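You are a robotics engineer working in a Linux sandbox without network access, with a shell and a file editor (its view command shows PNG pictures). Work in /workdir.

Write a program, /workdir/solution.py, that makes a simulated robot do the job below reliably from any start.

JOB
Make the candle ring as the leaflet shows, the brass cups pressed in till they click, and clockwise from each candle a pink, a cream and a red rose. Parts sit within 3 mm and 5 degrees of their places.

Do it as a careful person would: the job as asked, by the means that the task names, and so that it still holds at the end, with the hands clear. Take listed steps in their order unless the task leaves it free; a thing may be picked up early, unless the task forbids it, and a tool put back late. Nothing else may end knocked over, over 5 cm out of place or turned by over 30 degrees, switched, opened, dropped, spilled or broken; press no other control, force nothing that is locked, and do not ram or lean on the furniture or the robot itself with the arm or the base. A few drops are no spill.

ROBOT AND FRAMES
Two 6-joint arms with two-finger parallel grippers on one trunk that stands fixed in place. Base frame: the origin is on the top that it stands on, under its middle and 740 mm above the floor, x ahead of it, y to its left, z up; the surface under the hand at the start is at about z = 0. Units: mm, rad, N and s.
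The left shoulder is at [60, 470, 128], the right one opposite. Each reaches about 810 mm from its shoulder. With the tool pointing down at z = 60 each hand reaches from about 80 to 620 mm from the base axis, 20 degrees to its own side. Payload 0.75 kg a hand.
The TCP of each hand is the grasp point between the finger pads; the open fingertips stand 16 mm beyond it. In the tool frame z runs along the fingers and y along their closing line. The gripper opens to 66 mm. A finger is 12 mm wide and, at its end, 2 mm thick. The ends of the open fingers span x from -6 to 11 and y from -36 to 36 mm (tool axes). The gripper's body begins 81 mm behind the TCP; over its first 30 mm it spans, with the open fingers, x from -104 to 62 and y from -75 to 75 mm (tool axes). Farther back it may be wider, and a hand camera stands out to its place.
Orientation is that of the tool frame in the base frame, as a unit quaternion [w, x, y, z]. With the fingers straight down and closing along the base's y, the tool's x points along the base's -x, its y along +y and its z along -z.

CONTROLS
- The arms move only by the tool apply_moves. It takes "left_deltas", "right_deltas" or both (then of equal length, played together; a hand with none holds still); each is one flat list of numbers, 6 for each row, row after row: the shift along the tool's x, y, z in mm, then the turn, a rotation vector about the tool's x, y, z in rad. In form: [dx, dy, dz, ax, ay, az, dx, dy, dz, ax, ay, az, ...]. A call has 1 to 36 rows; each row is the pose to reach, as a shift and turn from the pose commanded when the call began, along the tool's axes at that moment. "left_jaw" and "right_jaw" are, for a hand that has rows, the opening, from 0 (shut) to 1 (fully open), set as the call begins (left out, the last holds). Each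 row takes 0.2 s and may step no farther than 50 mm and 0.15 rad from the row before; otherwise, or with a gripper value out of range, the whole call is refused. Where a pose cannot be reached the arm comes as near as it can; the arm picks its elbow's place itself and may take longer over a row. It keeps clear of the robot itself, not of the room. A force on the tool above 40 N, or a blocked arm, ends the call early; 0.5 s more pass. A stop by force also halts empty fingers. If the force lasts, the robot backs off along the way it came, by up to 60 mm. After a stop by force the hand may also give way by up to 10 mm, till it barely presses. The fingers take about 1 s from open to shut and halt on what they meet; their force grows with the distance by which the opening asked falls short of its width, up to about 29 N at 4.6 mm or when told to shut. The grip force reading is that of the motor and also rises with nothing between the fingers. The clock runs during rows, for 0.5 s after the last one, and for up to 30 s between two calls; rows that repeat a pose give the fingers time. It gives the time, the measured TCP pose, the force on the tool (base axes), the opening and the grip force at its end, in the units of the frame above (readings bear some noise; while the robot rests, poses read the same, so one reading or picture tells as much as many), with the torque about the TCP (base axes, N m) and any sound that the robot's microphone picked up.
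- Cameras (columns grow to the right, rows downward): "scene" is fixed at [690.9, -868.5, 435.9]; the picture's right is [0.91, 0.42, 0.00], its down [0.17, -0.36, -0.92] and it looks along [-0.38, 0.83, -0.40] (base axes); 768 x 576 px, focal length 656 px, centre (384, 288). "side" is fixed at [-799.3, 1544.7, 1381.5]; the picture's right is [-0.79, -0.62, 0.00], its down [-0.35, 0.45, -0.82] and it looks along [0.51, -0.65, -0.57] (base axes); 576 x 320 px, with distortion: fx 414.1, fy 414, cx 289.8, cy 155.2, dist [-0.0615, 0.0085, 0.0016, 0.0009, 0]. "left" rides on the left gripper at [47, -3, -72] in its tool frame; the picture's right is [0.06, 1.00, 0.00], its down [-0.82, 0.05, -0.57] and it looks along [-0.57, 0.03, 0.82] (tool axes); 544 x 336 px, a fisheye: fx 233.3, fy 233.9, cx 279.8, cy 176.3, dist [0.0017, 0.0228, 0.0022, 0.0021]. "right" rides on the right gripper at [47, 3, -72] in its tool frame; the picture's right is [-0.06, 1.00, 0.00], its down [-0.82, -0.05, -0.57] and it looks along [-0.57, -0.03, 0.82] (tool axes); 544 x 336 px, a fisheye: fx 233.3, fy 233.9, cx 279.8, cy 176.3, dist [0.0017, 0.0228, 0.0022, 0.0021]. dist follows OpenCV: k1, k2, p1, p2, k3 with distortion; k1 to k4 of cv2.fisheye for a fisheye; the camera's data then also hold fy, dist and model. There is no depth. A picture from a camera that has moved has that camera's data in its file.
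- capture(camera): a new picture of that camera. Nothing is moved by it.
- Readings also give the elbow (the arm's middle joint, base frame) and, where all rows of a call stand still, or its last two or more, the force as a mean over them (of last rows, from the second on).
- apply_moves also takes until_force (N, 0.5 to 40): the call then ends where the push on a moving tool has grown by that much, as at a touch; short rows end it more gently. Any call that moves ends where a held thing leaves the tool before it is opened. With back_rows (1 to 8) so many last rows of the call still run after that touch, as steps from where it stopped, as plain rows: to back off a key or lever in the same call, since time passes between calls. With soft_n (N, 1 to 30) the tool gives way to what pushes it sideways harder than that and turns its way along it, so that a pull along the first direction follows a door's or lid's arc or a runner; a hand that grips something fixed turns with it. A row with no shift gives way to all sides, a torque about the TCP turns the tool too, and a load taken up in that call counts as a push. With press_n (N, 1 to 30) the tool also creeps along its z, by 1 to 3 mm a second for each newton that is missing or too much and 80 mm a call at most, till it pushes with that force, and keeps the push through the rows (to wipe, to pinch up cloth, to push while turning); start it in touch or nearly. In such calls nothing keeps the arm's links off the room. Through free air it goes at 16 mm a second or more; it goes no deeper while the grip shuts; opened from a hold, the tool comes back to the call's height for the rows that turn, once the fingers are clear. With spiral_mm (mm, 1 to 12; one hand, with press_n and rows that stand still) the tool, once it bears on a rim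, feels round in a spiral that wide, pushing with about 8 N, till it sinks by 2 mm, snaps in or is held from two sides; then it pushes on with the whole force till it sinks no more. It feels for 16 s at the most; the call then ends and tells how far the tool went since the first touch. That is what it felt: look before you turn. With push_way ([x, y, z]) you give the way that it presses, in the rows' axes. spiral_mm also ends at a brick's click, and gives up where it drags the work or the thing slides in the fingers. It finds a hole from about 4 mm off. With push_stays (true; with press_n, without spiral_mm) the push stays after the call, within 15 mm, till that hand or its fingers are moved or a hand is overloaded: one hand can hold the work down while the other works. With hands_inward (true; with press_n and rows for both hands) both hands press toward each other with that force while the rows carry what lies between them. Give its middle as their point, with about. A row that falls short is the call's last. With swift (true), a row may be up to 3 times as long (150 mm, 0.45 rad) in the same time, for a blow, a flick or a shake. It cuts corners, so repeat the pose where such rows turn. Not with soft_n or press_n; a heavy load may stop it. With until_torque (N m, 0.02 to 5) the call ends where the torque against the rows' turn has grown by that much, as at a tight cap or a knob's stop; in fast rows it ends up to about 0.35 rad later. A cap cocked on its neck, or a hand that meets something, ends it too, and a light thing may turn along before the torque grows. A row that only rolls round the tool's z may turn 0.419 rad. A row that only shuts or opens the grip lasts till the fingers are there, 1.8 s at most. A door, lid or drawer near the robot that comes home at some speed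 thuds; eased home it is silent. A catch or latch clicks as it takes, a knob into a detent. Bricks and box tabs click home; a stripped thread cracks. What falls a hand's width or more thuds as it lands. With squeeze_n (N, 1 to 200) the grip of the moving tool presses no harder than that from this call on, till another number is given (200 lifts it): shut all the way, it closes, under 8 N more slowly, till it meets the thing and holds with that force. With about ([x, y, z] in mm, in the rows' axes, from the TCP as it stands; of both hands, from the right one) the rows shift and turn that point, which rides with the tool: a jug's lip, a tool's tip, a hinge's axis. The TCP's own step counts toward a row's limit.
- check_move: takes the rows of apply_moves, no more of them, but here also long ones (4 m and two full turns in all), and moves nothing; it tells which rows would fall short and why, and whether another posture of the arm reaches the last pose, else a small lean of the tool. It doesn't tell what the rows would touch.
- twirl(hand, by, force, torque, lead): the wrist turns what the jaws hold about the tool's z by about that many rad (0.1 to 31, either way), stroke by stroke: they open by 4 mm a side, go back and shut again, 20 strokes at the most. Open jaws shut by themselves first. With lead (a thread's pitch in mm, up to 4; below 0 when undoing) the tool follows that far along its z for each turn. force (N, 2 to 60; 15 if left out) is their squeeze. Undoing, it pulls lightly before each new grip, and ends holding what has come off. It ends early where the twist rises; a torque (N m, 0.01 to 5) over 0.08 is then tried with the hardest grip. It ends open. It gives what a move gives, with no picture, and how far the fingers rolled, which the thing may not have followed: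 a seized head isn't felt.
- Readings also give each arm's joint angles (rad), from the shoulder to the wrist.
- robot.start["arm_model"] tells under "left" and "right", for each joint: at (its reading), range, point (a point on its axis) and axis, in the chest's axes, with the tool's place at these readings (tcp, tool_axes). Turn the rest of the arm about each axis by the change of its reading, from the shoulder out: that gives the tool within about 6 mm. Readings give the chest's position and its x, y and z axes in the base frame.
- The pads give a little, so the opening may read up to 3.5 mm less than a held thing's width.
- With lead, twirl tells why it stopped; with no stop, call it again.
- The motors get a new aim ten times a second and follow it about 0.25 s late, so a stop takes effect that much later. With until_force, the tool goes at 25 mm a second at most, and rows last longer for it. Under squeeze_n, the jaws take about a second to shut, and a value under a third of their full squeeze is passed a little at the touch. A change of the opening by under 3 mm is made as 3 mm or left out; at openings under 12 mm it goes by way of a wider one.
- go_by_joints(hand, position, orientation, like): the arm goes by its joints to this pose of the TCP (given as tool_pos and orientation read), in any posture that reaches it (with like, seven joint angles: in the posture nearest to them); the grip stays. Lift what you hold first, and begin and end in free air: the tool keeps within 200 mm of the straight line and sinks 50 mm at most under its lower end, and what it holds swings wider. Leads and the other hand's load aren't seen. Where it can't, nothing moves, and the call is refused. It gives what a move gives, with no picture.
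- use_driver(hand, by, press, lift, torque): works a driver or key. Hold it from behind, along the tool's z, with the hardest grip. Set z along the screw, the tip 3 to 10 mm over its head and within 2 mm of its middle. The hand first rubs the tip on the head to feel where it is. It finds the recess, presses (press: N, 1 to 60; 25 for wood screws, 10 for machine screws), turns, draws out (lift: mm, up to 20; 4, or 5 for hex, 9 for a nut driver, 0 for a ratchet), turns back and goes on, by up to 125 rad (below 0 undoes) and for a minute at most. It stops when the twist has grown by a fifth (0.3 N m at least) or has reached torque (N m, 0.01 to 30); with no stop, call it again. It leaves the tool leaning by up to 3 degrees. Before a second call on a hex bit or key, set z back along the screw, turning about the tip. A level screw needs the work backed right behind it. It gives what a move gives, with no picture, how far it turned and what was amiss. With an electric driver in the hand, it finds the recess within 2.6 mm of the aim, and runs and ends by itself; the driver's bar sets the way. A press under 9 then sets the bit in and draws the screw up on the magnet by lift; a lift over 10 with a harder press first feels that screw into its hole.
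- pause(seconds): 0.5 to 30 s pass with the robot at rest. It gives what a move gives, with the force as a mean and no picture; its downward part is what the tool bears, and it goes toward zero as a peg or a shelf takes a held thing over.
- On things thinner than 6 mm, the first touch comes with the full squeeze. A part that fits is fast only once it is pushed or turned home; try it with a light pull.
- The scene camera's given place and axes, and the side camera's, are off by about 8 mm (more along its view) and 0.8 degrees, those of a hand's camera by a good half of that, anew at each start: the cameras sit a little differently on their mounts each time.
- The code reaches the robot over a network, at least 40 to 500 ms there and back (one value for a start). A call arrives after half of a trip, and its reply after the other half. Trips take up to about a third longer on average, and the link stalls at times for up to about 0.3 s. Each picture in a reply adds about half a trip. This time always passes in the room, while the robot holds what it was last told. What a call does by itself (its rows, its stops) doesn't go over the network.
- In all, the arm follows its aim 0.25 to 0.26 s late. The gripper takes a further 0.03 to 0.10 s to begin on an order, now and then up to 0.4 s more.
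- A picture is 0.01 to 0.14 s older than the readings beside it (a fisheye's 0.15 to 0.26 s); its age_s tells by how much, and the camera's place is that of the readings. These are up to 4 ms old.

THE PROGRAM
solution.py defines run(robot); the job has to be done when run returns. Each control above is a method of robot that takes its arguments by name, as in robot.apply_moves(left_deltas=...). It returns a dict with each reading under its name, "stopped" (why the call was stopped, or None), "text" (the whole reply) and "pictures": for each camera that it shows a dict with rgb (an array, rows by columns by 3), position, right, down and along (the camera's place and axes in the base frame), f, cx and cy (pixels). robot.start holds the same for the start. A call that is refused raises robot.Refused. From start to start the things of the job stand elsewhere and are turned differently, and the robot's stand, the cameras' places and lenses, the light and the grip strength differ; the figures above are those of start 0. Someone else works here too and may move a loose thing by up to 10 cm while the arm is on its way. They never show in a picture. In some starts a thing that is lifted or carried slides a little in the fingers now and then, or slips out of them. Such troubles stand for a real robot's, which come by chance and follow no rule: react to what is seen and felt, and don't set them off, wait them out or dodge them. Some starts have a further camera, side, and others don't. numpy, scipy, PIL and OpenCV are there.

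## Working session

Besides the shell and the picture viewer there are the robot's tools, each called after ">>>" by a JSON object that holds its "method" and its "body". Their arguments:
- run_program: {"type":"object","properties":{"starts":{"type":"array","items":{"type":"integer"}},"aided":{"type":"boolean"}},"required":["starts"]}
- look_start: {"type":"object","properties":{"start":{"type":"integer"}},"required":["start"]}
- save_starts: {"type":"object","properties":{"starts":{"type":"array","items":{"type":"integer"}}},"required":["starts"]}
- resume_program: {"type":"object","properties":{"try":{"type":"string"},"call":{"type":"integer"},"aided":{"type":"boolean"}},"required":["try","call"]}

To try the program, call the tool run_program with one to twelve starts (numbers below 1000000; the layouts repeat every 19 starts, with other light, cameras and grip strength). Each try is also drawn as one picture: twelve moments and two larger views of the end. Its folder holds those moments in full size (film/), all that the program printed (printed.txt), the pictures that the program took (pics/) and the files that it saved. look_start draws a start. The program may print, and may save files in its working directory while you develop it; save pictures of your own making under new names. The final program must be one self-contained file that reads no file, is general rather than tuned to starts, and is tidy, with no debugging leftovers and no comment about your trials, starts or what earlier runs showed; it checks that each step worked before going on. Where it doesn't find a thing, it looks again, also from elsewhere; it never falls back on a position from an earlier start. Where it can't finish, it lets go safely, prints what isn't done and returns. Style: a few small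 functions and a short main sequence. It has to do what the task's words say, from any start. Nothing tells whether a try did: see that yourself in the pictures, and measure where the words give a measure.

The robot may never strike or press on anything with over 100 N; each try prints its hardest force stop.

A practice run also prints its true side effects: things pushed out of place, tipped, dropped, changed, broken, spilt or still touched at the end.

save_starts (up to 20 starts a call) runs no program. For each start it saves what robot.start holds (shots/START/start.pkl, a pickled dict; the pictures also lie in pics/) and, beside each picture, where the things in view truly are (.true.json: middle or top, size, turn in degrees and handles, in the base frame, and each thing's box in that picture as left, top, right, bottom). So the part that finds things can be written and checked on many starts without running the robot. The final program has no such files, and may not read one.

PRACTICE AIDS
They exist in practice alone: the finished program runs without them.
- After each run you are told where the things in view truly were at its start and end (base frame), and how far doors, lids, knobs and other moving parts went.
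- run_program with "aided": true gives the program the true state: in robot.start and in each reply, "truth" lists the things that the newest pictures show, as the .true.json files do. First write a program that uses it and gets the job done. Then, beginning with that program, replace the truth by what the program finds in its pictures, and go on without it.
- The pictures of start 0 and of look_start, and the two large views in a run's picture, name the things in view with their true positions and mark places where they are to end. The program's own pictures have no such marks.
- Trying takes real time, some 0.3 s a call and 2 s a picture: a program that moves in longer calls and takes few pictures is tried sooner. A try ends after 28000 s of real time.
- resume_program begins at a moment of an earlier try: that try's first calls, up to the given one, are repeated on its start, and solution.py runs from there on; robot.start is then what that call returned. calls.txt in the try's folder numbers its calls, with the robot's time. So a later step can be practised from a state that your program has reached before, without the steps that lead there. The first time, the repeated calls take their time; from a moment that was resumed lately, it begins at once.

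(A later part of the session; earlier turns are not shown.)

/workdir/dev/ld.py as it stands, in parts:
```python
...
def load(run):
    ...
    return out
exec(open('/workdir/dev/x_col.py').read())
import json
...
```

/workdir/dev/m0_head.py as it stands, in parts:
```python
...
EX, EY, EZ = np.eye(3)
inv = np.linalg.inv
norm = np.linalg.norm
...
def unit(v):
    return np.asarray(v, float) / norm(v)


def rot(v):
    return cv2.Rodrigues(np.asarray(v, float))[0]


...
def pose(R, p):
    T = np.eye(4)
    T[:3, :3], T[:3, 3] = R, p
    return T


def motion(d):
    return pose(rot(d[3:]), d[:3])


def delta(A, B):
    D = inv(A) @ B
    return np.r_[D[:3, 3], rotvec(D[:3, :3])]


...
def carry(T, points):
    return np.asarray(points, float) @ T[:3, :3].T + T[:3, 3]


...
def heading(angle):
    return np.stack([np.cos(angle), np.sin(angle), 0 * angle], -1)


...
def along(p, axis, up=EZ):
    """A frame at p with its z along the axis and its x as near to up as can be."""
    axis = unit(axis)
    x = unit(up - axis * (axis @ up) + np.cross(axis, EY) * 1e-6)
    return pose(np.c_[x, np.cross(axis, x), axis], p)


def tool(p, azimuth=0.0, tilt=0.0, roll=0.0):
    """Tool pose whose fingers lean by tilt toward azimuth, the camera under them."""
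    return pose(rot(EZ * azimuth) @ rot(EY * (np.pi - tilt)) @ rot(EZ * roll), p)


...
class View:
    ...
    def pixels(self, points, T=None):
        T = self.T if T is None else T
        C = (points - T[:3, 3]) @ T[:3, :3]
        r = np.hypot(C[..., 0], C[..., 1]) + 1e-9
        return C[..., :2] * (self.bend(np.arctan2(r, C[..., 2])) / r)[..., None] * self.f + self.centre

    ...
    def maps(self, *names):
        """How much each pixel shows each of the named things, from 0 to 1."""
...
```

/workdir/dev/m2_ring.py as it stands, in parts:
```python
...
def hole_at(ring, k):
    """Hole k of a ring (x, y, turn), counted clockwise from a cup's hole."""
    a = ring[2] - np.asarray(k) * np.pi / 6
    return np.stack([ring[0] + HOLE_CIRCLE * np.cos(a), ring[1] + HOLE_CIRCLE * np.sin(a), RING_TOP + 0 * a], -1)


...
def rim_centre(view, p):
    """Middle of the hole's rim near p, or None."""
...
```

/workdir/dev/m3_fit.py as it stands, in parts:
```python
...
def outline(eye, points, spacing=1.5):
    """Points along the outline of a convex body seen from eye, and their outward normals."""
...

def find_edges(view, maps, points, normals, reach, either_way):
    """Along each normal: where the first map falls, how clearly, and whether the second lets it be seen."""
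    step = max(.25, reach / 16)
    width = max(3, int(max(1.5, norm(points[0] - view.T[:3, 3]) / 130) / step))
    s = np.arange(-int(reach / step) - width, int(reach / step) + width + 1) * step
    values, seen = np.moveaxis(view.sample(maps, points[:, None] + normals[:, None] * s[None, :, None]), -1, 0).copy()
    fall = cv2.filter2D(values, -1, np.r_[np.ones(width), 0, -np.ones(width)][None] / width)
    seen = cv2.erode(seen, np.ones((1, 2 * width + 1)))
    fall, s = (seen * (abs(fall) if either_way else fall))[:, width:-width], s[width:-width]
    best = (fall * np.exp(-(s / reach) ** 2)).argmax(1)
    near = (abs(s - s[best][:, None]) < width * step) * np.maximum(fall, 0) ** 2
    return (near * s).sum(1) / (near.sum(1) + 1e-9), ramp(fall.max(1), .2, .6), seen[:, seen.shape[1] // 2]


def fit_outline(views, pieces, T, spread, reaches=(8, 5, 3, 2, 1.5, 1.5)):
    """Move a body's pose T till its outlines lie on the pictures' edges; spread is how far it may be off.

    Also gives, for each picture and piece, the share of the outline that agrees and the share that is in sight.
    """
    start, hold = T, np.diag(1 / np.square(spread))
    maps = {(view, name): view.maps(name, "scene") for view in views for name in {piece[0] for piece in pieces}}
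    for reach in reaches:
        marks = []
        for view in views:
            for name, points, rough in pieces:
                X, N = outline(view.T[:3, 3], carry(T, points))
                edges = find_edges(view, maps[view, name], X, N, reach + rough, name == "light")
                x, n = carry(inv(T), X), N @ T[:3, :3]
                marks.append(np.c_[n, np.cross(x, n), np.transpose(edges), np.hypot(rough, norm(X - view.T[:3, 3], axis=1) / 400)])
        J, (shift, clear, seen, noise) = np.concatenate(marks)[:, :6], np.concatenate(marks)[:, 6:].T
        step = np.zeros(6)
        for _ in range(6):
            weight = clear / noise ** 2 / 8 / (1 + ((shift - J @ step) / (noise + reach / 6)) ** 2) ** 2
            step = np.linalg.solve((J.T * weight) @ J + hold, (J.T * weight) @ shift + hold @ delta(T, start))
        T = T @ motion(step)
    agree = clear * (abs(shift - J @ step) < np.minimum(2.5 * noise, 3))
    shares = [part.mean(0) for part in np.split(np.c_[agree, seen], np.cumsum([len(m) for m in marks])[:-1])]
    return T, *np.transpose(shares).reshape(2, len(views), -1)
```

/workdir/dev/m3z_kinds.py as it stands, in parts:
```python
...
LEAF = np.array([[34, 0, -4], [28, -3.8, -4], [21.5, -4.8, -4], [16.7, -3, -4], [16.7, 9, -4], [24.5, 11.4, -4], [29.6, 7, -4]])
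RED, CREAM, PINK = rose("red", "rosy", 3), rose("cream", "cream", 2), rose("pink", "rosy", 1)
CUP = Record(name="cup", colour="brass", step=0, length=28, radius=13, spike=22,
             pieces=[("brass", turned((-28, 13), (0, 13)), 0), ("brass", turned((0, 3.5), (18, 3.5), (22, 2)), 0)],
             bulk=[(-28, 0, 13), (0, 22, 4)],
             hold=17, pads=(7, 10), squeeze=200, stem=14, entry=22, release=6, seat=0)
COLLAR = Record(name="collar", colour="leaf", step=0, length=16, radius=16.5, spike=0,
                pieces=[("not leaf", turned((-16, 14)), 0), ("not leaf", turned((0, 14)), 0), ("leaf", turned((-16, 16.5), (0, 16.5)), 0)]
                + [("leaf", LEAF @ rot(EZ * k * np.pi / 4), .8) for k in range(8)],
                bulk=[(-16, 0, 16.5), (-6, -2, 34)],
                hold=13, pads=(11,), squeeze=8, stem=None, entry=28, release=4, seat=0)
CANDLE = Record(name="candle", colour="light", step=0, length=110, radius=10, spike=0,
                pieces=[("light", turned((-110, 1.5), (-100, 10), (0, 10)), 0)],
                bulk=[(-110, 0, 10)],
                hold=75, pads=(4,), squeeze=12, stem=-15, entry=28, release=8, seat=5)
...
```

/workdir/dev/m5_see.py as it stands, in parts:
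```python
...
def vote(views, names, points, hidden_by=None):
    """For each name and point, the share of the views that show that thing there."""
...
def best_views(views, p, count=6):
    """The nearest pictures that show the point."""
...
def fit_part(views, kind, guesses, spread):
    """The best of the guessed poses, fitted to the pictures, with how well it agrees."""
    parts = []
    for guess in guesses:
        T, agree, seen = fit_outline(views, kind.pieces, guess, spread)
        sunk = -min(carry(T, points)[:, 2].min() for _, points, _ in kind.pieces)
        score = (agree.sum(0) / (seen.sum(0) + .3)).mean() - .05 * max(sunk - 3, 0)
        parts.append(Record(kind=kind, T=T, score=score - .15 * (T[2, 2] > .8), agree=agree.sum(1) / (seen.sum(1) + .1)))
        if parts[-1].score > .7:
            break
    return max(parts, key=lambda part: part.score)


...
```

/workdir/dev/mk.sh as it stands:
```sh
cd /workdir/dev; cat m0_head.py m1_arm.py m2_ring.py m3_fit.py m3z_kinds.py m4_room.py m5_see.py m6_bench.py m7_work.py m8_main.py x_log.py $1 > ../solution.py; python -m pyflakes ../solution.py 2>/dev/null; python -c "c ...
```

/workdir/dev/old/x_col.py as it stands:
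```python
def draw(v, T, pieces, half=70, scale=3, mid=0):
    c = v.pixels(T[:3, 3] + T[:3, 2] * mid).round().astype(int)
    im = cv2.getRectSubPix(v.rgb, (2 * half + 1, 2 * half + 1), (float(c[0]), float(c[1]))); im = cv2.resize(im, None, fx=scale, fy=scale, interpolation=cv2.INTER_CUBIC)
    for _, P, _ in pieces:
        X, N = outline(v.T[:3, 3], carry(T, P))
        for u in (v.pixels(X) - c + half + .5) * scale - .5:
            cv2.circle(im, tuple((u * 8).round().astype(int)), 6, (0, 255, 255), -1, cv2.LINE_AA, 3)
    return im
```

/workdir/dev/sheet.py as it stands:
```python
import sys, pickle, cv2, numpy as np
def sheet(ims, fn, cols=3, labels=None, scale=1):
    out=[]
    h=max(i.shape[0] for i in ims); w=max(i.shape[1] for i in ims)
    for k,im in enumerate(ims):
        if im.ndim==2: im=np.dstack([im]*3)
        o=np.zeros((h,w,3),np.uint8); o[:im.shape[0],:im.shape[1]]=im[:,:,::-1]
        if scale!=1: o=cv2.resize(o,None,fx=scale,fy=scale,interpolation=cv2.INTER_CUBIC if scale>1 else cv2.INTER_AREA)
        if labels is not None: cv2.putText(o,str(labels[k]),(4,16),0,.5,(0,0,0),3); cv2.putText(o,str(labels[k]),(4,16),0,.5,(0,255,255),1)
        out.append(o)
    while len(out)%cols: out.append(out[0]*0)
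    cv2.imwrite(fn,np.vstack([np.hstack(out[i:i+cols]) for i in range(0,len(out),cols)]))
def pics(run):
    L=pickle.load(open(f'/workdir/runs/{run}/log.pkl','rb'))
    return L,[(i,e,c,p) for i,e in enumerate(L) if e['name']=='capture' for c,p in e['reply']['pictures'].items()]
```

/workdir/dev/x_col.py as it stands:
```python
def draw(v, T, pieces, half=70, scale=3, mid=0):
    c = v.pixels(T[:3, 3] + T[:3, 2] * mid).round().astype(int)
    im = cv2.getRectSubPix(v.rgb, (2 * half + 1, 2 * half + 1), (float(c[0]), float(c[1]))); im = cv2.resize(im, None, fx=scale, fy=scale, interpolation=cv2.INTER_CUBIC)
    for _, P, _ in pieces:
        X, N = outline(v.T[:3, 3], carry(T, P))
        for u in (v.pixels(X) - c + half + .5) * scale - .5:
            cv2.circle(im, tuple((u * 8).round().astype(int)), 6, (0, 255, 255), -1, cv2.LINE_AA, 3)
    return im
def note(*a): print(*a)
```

```bash
cd /workdir/dev; cat > hv.py <<'E'
# hv.py RUN i j ... : for capture pairs (own view i, other view i+1) draw the held part fit
from ld import *
KINDS={k.name:k for k in (CUP,COLLAR,CANDLE,RED,CREAM,PINK)}
run=sys.argv[1]; D=load(run); V=D['V']; ims=[];lab=[]
for n in map(int,sys.argv[2:]):
    idx=[i for i in sorted(V) if i<n][-2:]
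    own=[i for i in idx if D['log'][i]['held']][0]; name,H=D['log'][own]['held']; kind=KINDS[name]; hand=V[own].tool
    views=[V[own]]+[V[i] for i in idx if i!=own]
    f=fit_part(views,kind,[hand@H@motion([0,0,0,a,b,0]) for a,b in [(0,0)]],[6,6,6,.2,.2,.1])
    print(n,f.agree,delta(hand@H,f.T))
    for v in views:
        ims+= [draw(v,f.T,[],75,2.4,-8),draw(v,f.T,kind.pieces,75,2.4,-8)]; lab+=[f'{v.i} {v.arm.side}','']
sheet(ims,'/workdir/v/a.png',4,lab)
E
python hv.py 018_start0 275 304 423 435
```

```text
275 [0.37 0.47] [-2.06 -0.18 -0.57 -0.   -0.09 -0.  ]
304 [0.3  0.54] [-0.35  0.4  -0.34 -0.06 -0.02 -0.03]
423 [0.11 0.15] [-2.63  0.68  0.07  0.11 -0.16  0.03]
435 [0.21 0.46] [-0.07 -0.38 -2.07 -0.07  0.01  0.06]
```

View /workdir/v/a.png

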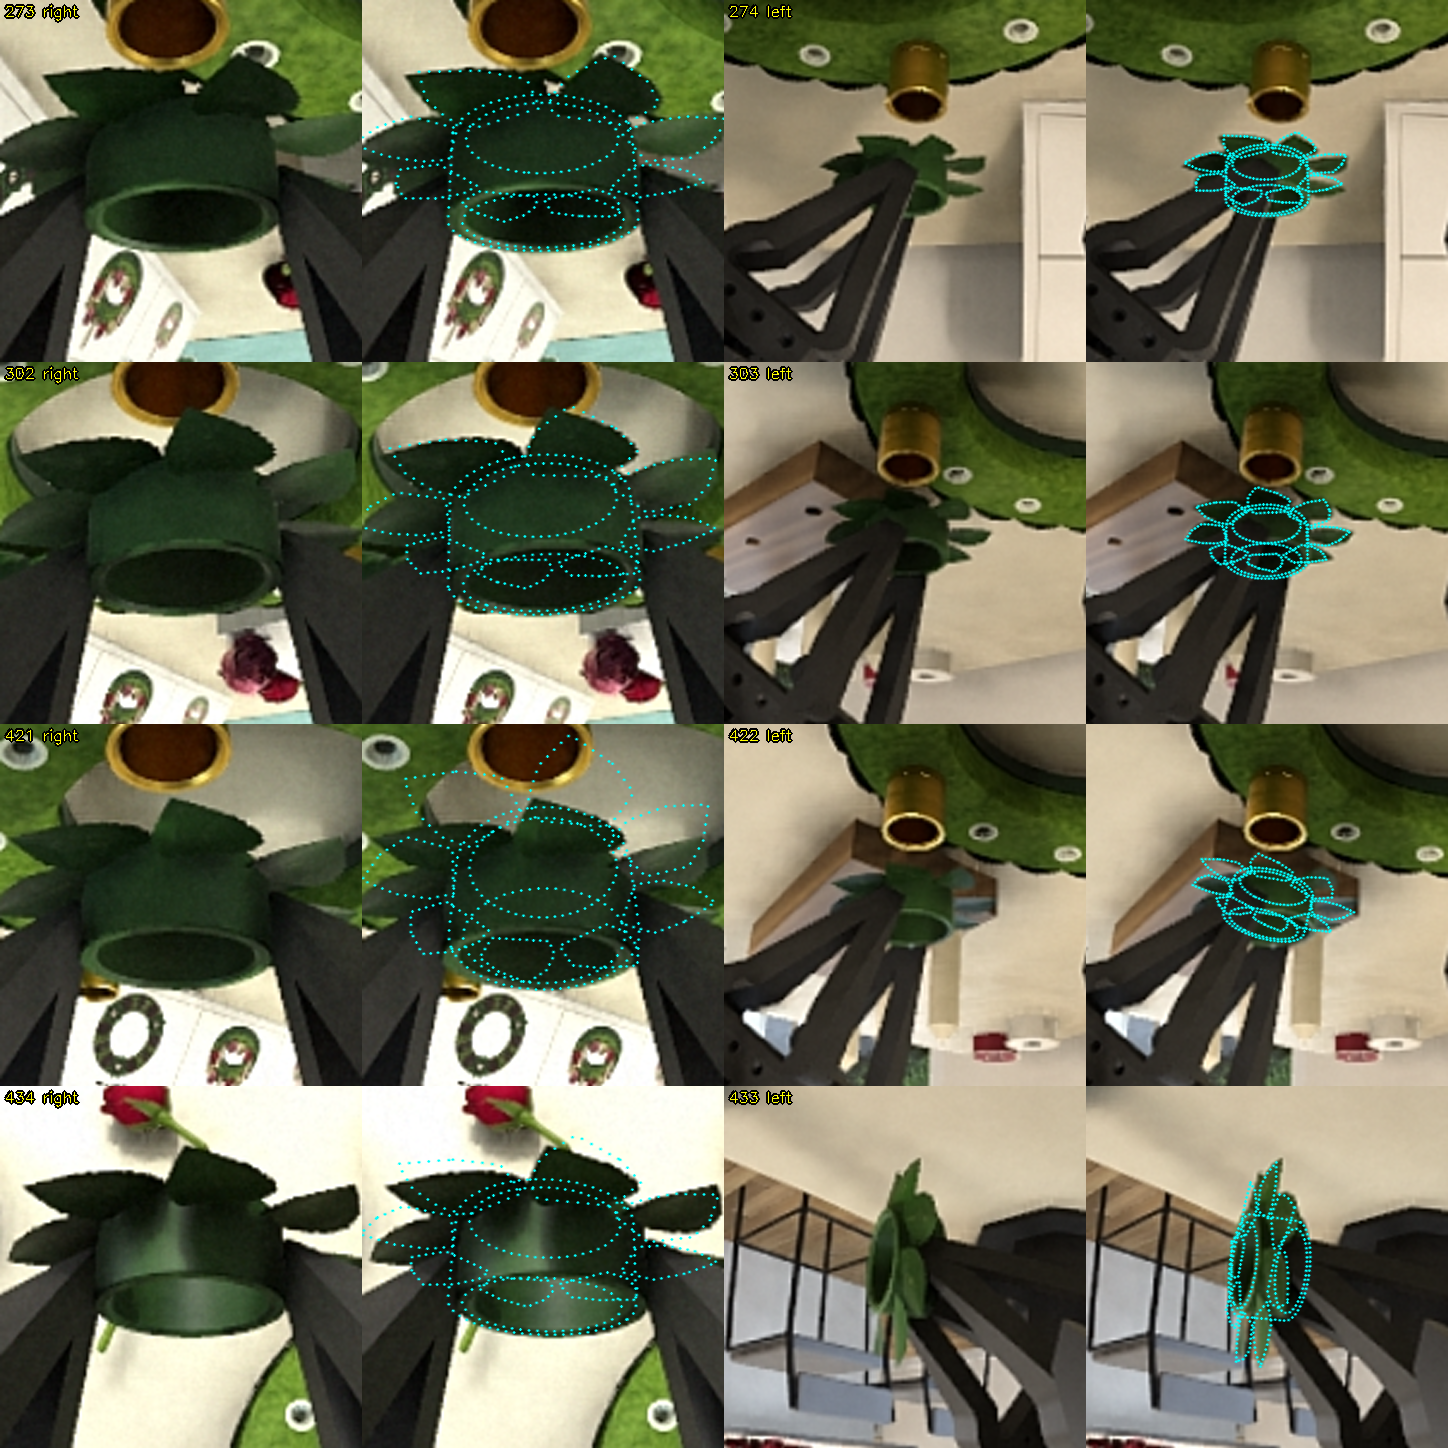

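```bash
cd /workdir/dev; cat > c1.py <<'E'
from ld import *
ims=[];lab=[]
D=load('018_start0'); V=D['V']
def crop(v,p,half,scale):
    c=v.pixels(np.array(p,float)); im=cv2.getRectSubPix(v.rgb,(2*half+1,2*half+1),(float(c[0]),float(c[1])))
    im=(255*(im/255.)**.6).astype(np.uint8)
    return cv2.resize(im,(480,480),interpolation=cv2.INTER_CUBIC)
for n,p in [(263,[140.5,-146.6,8]),(292,[181.8,-267,8]),(408,[369.6,-453.2,8])]:
    for i in [i for i in sorted(V) if i<n][-2:]:
        v=V[i]; d=norm(v.T[:3,3]-p); ims.append(crop(v,p,int(42*233/d),1)); lab.append(str(i))
for i in (425,426,434,433,566,567,568,569,570):
    if i in V and len(ims)<9:
        own=[j for j in (i,i+1,i-1) if j in V and D['log'][j]['held']][0]; p=(V[own].tool@D['log'][own]['held'][1])[:3,3]
        v=V[i]; d=norm(v.T[:3,3]-p); ims.append(crop(v,p,int(42*233/d),1)); lab.append(str(i))
sheet(ims,'/workdir/v/a.png',3,lab)
E
python c1.py
```

```text
(no output)
```

View /workdir/v/a.png

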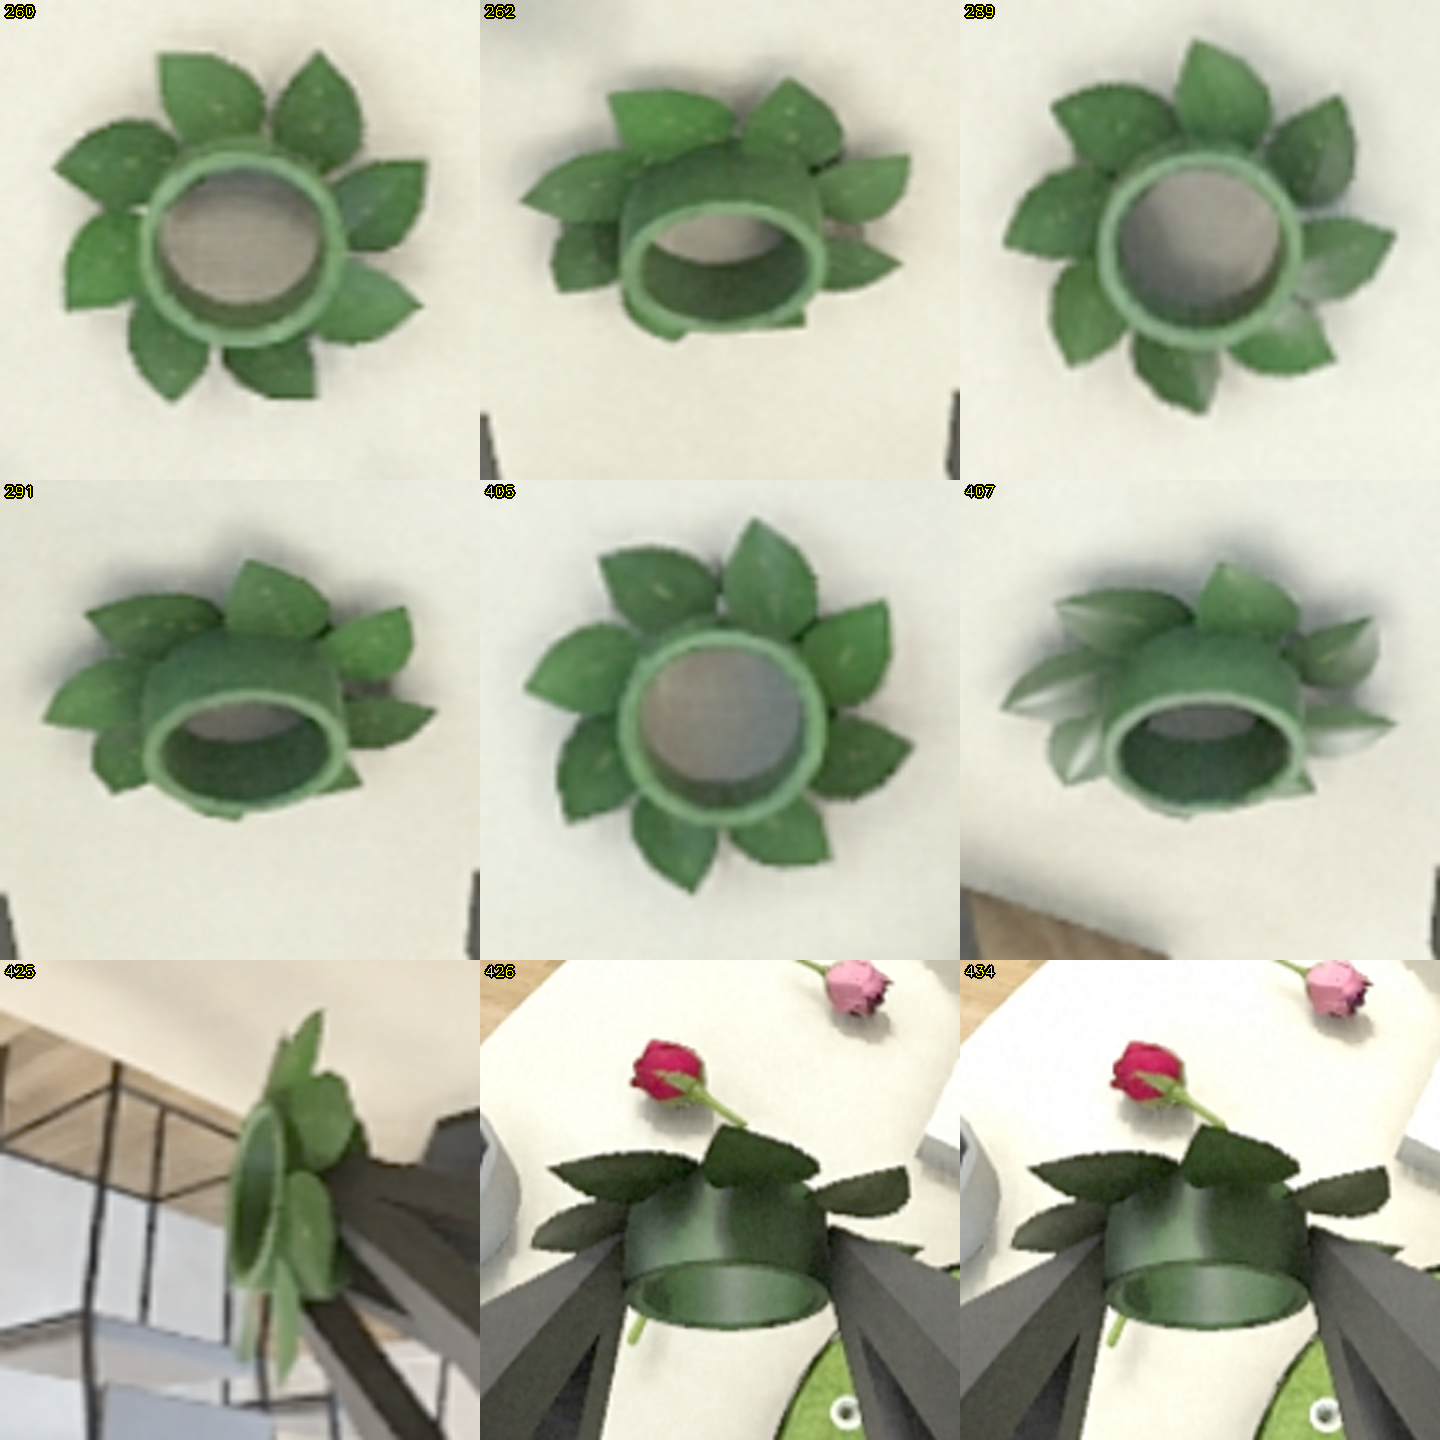

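```bash
cd /workdir/dev; grep -c . ../runs/018_start0/calls.txt; grep -c check_move ../runs/018_start0/calls.txt; cat > c2.py <<'E'
from ld import *
for run,cs in (('018_start0',[([140.5,-146.6,8],263),([181.8,-267,8],292),([369.6,-453.2,8],408)]),('018_start1',[([262,-197,8],999),([449.2,-444,8],730)])):
  D=load(run); V=D['V']
  for p,n in cs:
    p=np.array(p,float); views=best_views([v for i,v in V.items() if i<n and v.gap>45 and not D['log'][i]['held']],p,12)
    a=np.arange(96)*np.pi/48
    tips=vote(views,['leaf'],p+np.array([[[27]],[[29]],[[31]]])*heading(a)-EZ*3)[0]; turn=np.angle((tips*np.exp(8j*a)).sum())/8
    T=along(p*[1,1,0],-EZ,heading(turn+.07))
    T,ag,_=fit_outline(views,COLLAR.pieces,T,[3,3,3,.001,.001,.2])
    T2,ag2,_=fit_outline(views,COLLAR.pieces[:3],T,[3,3,3,.1,.1,.001])
    print(run,T[:3,3],ag.mean(),'sleeve only',delta(T,T2),ag2.mean(0), [int(norm(v.T[:3,3]-p)) for v in views])
    for k in range(8):
        L=T@pose(rot(-EZ*k*np.pi/4),[0,0,0])@pose(np.eye(3),[26,3,-4])
        F,ag,_=fit_outline(views,[('leaf',LEAF-[26,3,-4],0)],L,[2,2,3,.3,.3,.2],(3,2,1.5,1.5,1.5))
        print('   ',k,delta(L,F),ag.mean().round(2))
E
python c2.py
```

```text
886
145
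018_start0 [ 140.43 -146.55    0.68] 0.5636252176148467 sleeve only [-0.81  0.7   1.65 -0.01 -0.06  0.  ] [0.51 0.32 0.19] [161, 192, 270, 287, 303, 305, 320, 331, 313, 372, 371, 379]
    0 [ 0.64 -0.36 -0.65  0.02  0.07 -0.13] 0.7
    1 [ 0.48 -0.32 -0.4  -0.07  0.02 -0.11] 0.63
    2 [ 0.1  -0.05 -0.94 -0.14  0.11 -0.11] 0.59
    3 [ 0.46 -0.1   0.39 -0.04  0.07 -0.03] 0.57
    4 [ 0.56 -0.14 -0.11  0.07 -0.03 -0.09] 0.62
    5 [ 0.78 -0.22  0.6   0.04  0.07 -0.13] 0.69
    6 [ 0.35 -0.11 -0.72  0.1   0.05 -0.14] 0.61
    7 [ 0.1  -0.23 -0.09  0.11  0.01 -0.13] 0.63
018_start0 [ 181.55 -266.83    0.58] 0.43659946641444275 sleeve only [-0.39  0.22  0.88  0.01 -0.04 -0.  ] [0.38 0.21 0.2 ] [161, 178, 193, 234, 270, 256, 342, 349, 265, 346, 299, 370]
    0 [ 0.98 -0.44  0.09  0.02  0.03 -0.14] 0.47
    1 [ 0.83 -0.25 -0.71  0.01  0.1  -0.12] 0.48
    2 [ 0.6  -0.2   0.33 -0.02  0.07 -0.1 ] 0.52
    3 [ 0.38 -0.02 -0.73  0.09 -0.01 -0.05] 0.46
    4 [ 1.05 -0.35  0.02  0.05 -0.   -0.15] 0.54
    5 [ 0.73 -0.29 -0.8   0.05  0.05 -0.11] 0.55
    6 [ 0.6  -0.38  0.13  0.02  0.08 -0.1 ] 0.43
    7 [ 0.89 -0.45 -1.06  0.04  0.06 -0.13] 0.5
018_start0 [ 369.58 -453.29    0.46] 0.5839292260260072 sleeve only [ 0.32  0.06  0.65 -0.01  0.04  0.  ] [0.61 0.55 0.1 ] [161, 192, 282, 292, 293, 298, 301, 306, 313, 364, 368, 373]
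    0 [ 0.51 -0.27  0.37 -0.03  0.13 -0.09] 0.63
    1 [ 0.29 -0.22 -1.01  0.03  0.07 -0.11] 0.62
    2 [ 0.69 -0.39  0.25  0.03  0.06 -0.12] 0.64
    3 [ 0.43 -0.13 -0.42  0.13 -0.   -0.11] 0.57
    4 [ 1.02 -0.32  0.26 -0.03 -0.03 -0.11] 0.6
    5 [ 0.76 -0.12 -0.76  0.05  0.   -0.17] 0.6
    6 [ 0.45 -0.04 -0.01  0.06  0.   -0.13] 0.6
    7 [ 0.62 -0.22 -0.8   0.05  0.05 -0.13] 0.67
018_start1 [ 262.58 -197.13    1.95] 0.49096323269317027 sleeve only [ 0.79  1.37 -0.09 -0.08  0.07 -0.  ] [0.48 0.45 0.09] [221, 251, 270, 275, 274, 277, 279, 280, 217, 263, 263, 241]
    0 [-0.24 -0.18  1.01  0.08  0.22 -0.09] 0.47
    1 [ 0.67 -0.09 -0.73 -0.07  0.08 -0.1 ] 0.55
    2 [-0.16 -0.08  0.14  0.18  0.05 -0.05] 0.54
    3 [ 0.33  0.04 -1.09  0.12 -0.18 -0.06] 0.57
    4 [ 0.19 -0.12  0.85  0.08 -0.06 -0.13] 0.62
    5 [-0.18 -0.14 -0.   -0.03  0.19 -0.12] 0.54
    6 [ 0.24  0.08 -0.53  0.02  0.07 -0.1 ] 0.52
    7 [-0.46  0.01 -1.42  0.1   0.12 -0.13] 0.51
018_start1 [ 449.14 -444.1     2.92] 0.5940017385134376 sleeve only [ 0.44  0.02 -0.22 -0.    0.04  0.  ] [0.64 0.64 0.06] [159, 191, 275, 275, 276, 277, 300, 301, 303, 305, 343, 347]
    0 [ 0.2  -0.05  0.04  0.01  0.13 -0.09] 0.59
    1 [ 0.31  0.02  0.26  0.14 -0.03 -0.14] 0.58
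    2 [-0.07  0.06 -1.51  0.25 -0.08 -0.13] 0.64
    3 [ 0.29 -0.22  1.13  0.22 -0.02 -0.1 ] 0.64
    4 [ 0.24 -0.14  0.23 -0.21  0.15 -0.13] 0.57
    5 [ 0.28 -0.02 -0.63  0.05  0.04 -0.14] 0.57
    6 [-0.22  0.13 -1.36 -0.04  0.09 -0.12] 0.62
    7 [ 0.09 -0.03  2.21  0.22  0.06 -0.12] 0.63
```

```bash
cd /workdir/dev; cat > c3.py <<'E'
from ld import *
ims=[];lab=[]
for run,ii in (('018_start0',(273,274,421,422,426,425)),('018_start1',(741,740,745,744))):
  D=load(run); V=D['V']
  for i in ii:
    if i not in V: print('no',i,[j for j in V if abs(j-i)<4]); continue
    own=[j for j in (i,i+1,i-1) if j in V and D['log'][j]['held']][0]; p=(V[own].tool@D['log'][own]['held'][1])[:3,3]
    v=V[i]; d=norm(v.T[:3,3]-p); c=v.pixels(p); h=int(42*233/d)
    m=v.maps('leaf','scene'); M=(np.dstack([1-m[...,1],m[...,0],0*m[...,0]])*255).astype(np.uint8)
    for im in (v.rgb,M): ims.append(cv2.resize(cv2.getRectSubPix(im,(2*h+1,2*h+1),(float(c[0]),float(c[1]))),(300,300),interpolation=cv2.INTER_CUBIC)); lab.append(str(i))
sheet(ims,'/workdir/v/a.png',4,lab)
E
python c3.py
```

```text
(no output)
```

View /workdir/v/a.png

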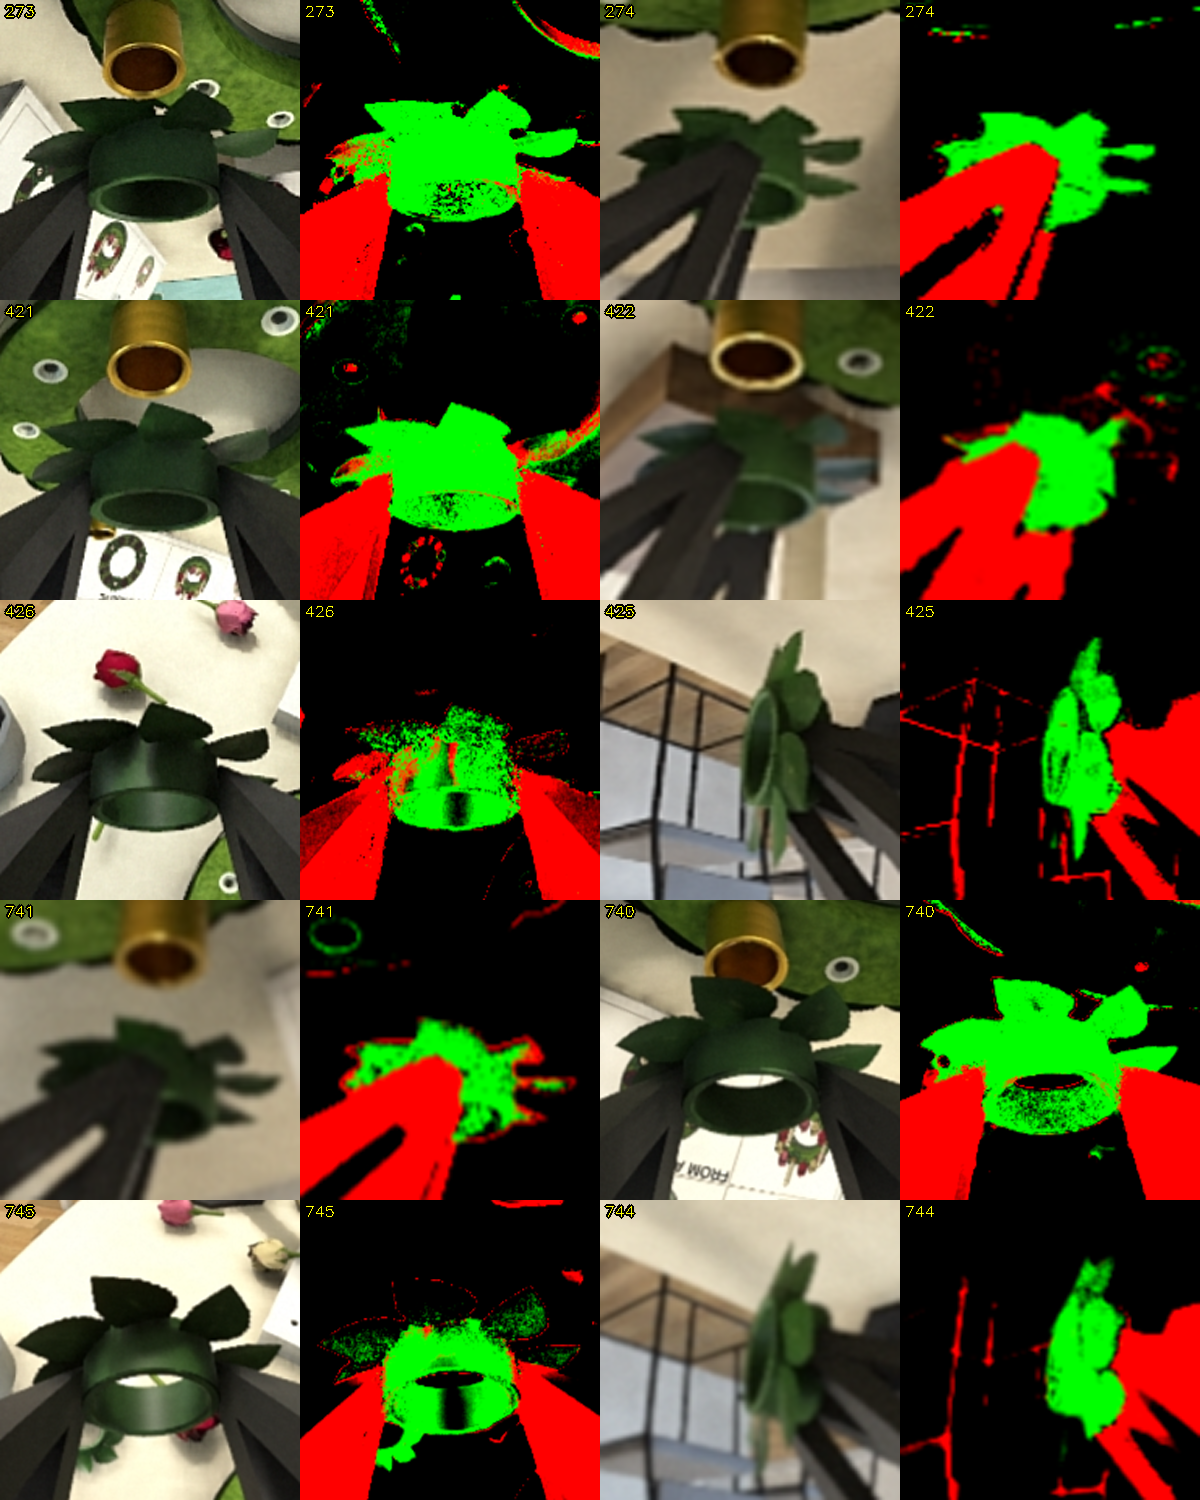

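```bash
cd /workdir/dev; cat > ed.py <<'E'
def sub(f,a,b,n=1):
    s=open('/workdir/dev/'+f).read(); assert s.count(a)>=1,(f,a); open('/workdir/dev/'+f,'w').write(s.replace(a,b) if n==0 else s.replace(a,b,n))
E
python - <<'E'
from ed import *
import numpy as np
L=np.array([[34, 0, -4], [28, -3.8, -4], [21.5, -4.8, -4], [16.7, -3, -4], [16.7, 9, -4], [24.5, 11.4, -4], [29.6, 7, -4]],float)
import cv2
R=cv2.Rodrigues(np.array([.05,.05,-.11]))[0]
print(((L-[26,3,-4])@R.T+[26.45,2.8,-4.2]).round(1).tolist())
sub('m3_fit.py','''def find_edges(''','''def silhouette(eye, bodies):
    """The outline of one or more convex bodies, without the stretches that another of them covers."""
    outlines = [outline(eye, points) for points in bodies.reshape(-1, *bodies.shape[-2:])]
    X, N = map(np.concatenate, zip(*outlines))
    free = np.all([((X + N - eye) @ normals.T).max(1) > 0 for _, normals in outlines], axis=0)
    return X[free], N[free]


def find_edges(''')
sub('m3_fit.py','X, N = outline(view.T[:3, 3], carry(T, points))','X, N = silhouette(view.T[:3, 3], carry(T, points))')
sub('x_col.py','X, N = outline(','X, N = silhouette(')
sub('m5_see.py','carry(T, points)[:, 2].min()','carry(T, points)[..., 2].min()')
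s=open('m3z_kinds.py').read()
a=s.index('LEAF = '); b=s.index('\n',a)
s=s[:a]+'''LEAF = [[34, -1, -4.8], [27.7, -4.2, -4.6], [21, -4.4, -4.3], [16, -2, -4], [16, 3, -3.7], [17.9, 9.8, -3.4], [25.9, 11.3, -3.7], [30.4, 6.4, -4.2]]
WALL = np.array([[r * np.cos(a), r * np.sin(a), z] for a, r, z in product((0, np.pi / 8), (14.2, 16.7), (0, -16))])'''+s[b:]
a=s.index('pieces=[("not leaf"'); b=s.index('                bulk=[(-16')
s=s[:a]+'pieces=[("leaf", np.array([body @ rot(EZ * k * np.pi / 4) for body in (LEAF, WALL, WALL @ rot(EZ * np.pi / 8)) for k in range(8)]), .4)],\n'+s[b:]
open('m3z_kinds.py','w').write(s)
E
cat > c4.py <<'E'
from ld import *
import time
ims=[];lab=[]
for run in ('018_start0','018_start1'):
  D=load(run); V=D['V']; I=sorted(V)
  for i in I:
    h=D['log'][i]['held']
    if not h or h[0]!='collar' or i+1 not in V: continue
    hand=V[i].tool; views=[V[i],V[i+1]]; t=time.time()
    T=hand@h[1]
    f=fit_part(views,COLLAR,[T],[4,4,4,.15,.15,.1]); H=inv(hand)@f.T
    print(run,i,f.agree,delta(T,f.T),'held',H[:3,3],H[:3,2],'%.1fs'%(time.time()-t))
    if len(ims)<16 and i not in (281,):
      for v in views: ims.append(draw(v,f.T,COLLAR.pieces,int(42*233/norm(v.T[:3,3]-T[:3,3])),1,-8)); ims[-1]=cv2.resize(ims[-1],(360,360)); lab.append(str(i))
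D=load('018_start1'); V=D['V']; ring=D['end']['ring']
for i in sorted(V):
    if 725<i<745 or 85<i<150:
        v=V[i]; r=D['snaps'][max(k for k in D['snaps'] if k<=i)]['ring']
        m=[(k,*(p-hole_at(r,k))[:2].round(1)) for k in range(12) if k%4 and unit(v.T[:3,3]-hole_at(r,k))[2]>.45 and norm(v.T[:3,3]-hole_at(r,k))<340 and (p:=rim_centre(v,hole_at(r,k))) is not None]
        if m: print(i,v.arm.side,v.q,' '.join('%d:%.1f,%.1f'%x for x in m))
E
python c4.py; grep -v "plate\|loose\|check \|ease" ../runs/018_start1/printed.txt | cut -c1-150 | grep -n "calib\|Trouble\|==\|lag\|put down"
```

```text
[[34.1, -1.0, -4.8], [27.7, -4.2, -4.6], [21.1, -4.5, -4.3], [16.6, -2.1, -4.0], [17.9, 9.8, -3.4], [25.9, 11.3, -3.7], [30.5, 6.4, -4.2]]
018_start0 273 [0.76 0.71] [-2.   -0.14 -0.65  0.01 -0.09 -0.  ] held [10.56  0.76 21.42] [0.63 0.03 0.78] 0.1s
018_start0 281 [0.46 0.5 ] [ 0.15 -0.61 -0.15  0.02  0.   -0.01] held [10.25  1.35 21.58] [0.62 0.04 0.78] 0.1s
018_start0 302 [0.55 0.71] [-0.54  0.23 -0.54 -0.06 -0.04 -0.04] held [11.12  0.36 21.04] [0.62 0.   0.78] 0.1s
018_start0 421 [0.61 0.45] [-1.35  0.27 -2.43 -0.11  0.02 -0.04] held [ 7.81  1.11 21.61] [0.63 0.08 0.77] 0.1s
018_start0 557 [0.55 0.61] [ 2.03 -0.63 -0.2   0.05 -0.02  0.04] held [ 9.26  1.09 21.48] [ 0.46 -0.05  0.89] 0.1s
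018_start0 702 [0.52 0.72] [-2.49 -0.03 -1.   -0.01 -0.07  0.01] held [10.71  0.45 20.23] [ 0.62 -0.    0.78] 0.1s
018_start1 604 [0.61 0.15] [ 0.22  1.69 -3.21  0.04 -0.04 -0.05] held [ 7.19 -1.   21.3 ] [ 0.61 -0.01  0.79] 0.1s
018_start1 740 [0.76 0.14] [ 1.42  0.7  -3.19 -0.01  0.03 -0.07] held [ 8.85 -0.71 18.59] [ 0.58 -0.02  0.81] 0.1s
86 right [ 1.19 -0.06  2.    0.02  1.31 -0.05] 5:1.2,0.7 6:1.1,1.0
100 left [ 0.72  0.01  1.5   0.29  1.63 -1.47] 7:-0.4,-0.4 9:-0.1,-0.2 10:0.8,0.5
102 left [ 1.38  0.46  0.87 -0.13  2.03 -0.39] 7:-0.3,-0.4
104 left [ 1.04  0.43  1.09 -0.03  1.5  -0.01] 1:0.1,0.2 2:-0.1,-0.2 3:-0.2,0.1 5:-0.3,-0.3 6:-0.0,-0.3 7:-0.1,-0.2 9:-0.1,0.1 10:-0.2,-0.1 11:-0.4,-0.3
106 left [ 0.96  0.4   1.18 -0.13  1.09  0.27] 1:0.4,0.0 2:0.2,-0.4 3:-0.3,-0.2 11:-0.7,-0.6
108 left [ 1.13  0.14  1.29 -0.03  1.71 -0.05] 6:0.2,-0.5 7:-0.1,-0.2
110 left [ 0.92  0.42  0.97 -0.02  1.84  0.14] 7:0.7,-0.8 9:0.7,-0.7 10:1.6,-0.2 11:0.6,-1.1
112 left [1.2  0.27 1.27 0.16 1.8  0.83] 5:-0.1,-0.8 6:0.5,-0.7 7:0.1,-0.6
114 left [1.05 0.17 1.42 0.28 1.52 1.73] 5:0.3,-0.4 7:0.3,-0.3 9:0.2,0.1
116 left [0.41 0.35 1.26 0.26 1.66 1.23] 10:0.3,0.2 11:0.0,-0.0
118 left [0.35 0.4  1.2  0.51 1.49 1.69] 9:0.7,0.4 10:0.8,0.5 11:0.4,0.3
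120 left [ 0.83 -0.04  1.81  0.49  1.5   1.34] 5:0.1,0.5 6:0.2,0.6
122 left [ 0.95 -0.06  1.8  -0.05  1.73 -0.02] 7:-0.4,0.1 9:0.0,0.1
124 left [ 1.16  0.31  1.25 -0.08  1.63 -0.77] 5:-0.2,0.2 6:-0.1,-0.2 7:-0.5,-0.2 9:-0.5,-0.3 10:-0.2,-0.2 11:-0.6,-0.4
126 left [ 1.21 -0.12  1.85  0.    1.42 -1.32] 6:0.4,1.4 7:-0.3,0.4
141 right [ 0.75  0.2   1.23  0.38  1.74 -1.56] 5:0.9,1.2 6:1.2,1.3
143 right [ 1.29  0.56  0.68 -0.1   2.1  -0.53] 5:-0.1,-0.1 6:-0.0,-0.1
145 right [ 1.    0.49  0.99  0.06  1.58 -0.25] 1:-1.0,-1.4 2:-1.3,-1.2 3:-1.3,-1.6 5:-1.1,-1.5 6:-1.0,-1.6 7:-1.1,-1.9 9:-1.3,-2.2 10:-1.4,-2.1
147 right [ 0.88  0.49  1.01  0.14  1.23 -0.23] 7:-1.9,-2.6 9:-2.2,-3.0 10:-2.4,-2.9 11:-2.8,-2.8
149 right [ 1.08  0.1   1.34  0.04  1.6  -0.06] 3:-0.2,-0.5 5:-0.7,-0.8 6:-0.4,-0.7
738 left [ 0.9   0.14  1.69 -0.14  0.67  0.22] 1:0.1,0.3 2:-0.3,-0.2 3:-0.1,0.1 5:-0.1,-0.2 10:0.4,0.4 11:-0.3,-0.0
740 right [ 0.84  0.56  1.22 -0.02  0.77  0.14] 9:-3.5,-3.5 10:-3.7,-3.0 11:-4.3,-3.3
741 left [ 0.9   0.14  1.69 -0.14  0.67  0.22] 1:0.6,-0.6 2:-0.2,-0.2 3:-0.2,0.0 5:-0.2,-0.2 10:0.4,0.4 11:-0.3,-0.2
1:85 calibration 19 0.22943676281690326
3:85 == cup 0 t=145 [381.23  -4.25  -0.02]
7:Trouble: the fingers missed a cup
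9:181 == cup 0 t=338 [381.07  -4.55  -0.02]
30:242     lag [0.74 0.14 6.55]
40:269     lag [0.1  0.62 1.89]
41:270     lag [0.24 1.89 5.45]
49:279 == cup 4 t=559 [380.6   -5.74  -0.02]
84:371     lag [0.16 0.52 0.06]
85:372     lag [1.06 2.03 5.24]
95:383 == cup 8 t=774 [380.4   -5.56  -0.02]
110:Trouble: a cup would not go in
111:440   put down [145.7   10.31  14.76]
113:522 == cup 8 t=1020 [381.26  -5.42  -0.02]
129:572     lag [ 0.5  -0.01  2.6 ]
130:573     lag [ 2.5  -0.94  6.47]
140:583 == collar 0 t=1156 [380.29  -6.95  -0.04]
155:Trouble: a collar would not go in
156:642   put down [141.11   0.56  10.39]
158:726 == collar 0 t=1405 [381.3   -5.68  -0.02]
172:Trouble: a collar would not go in
```

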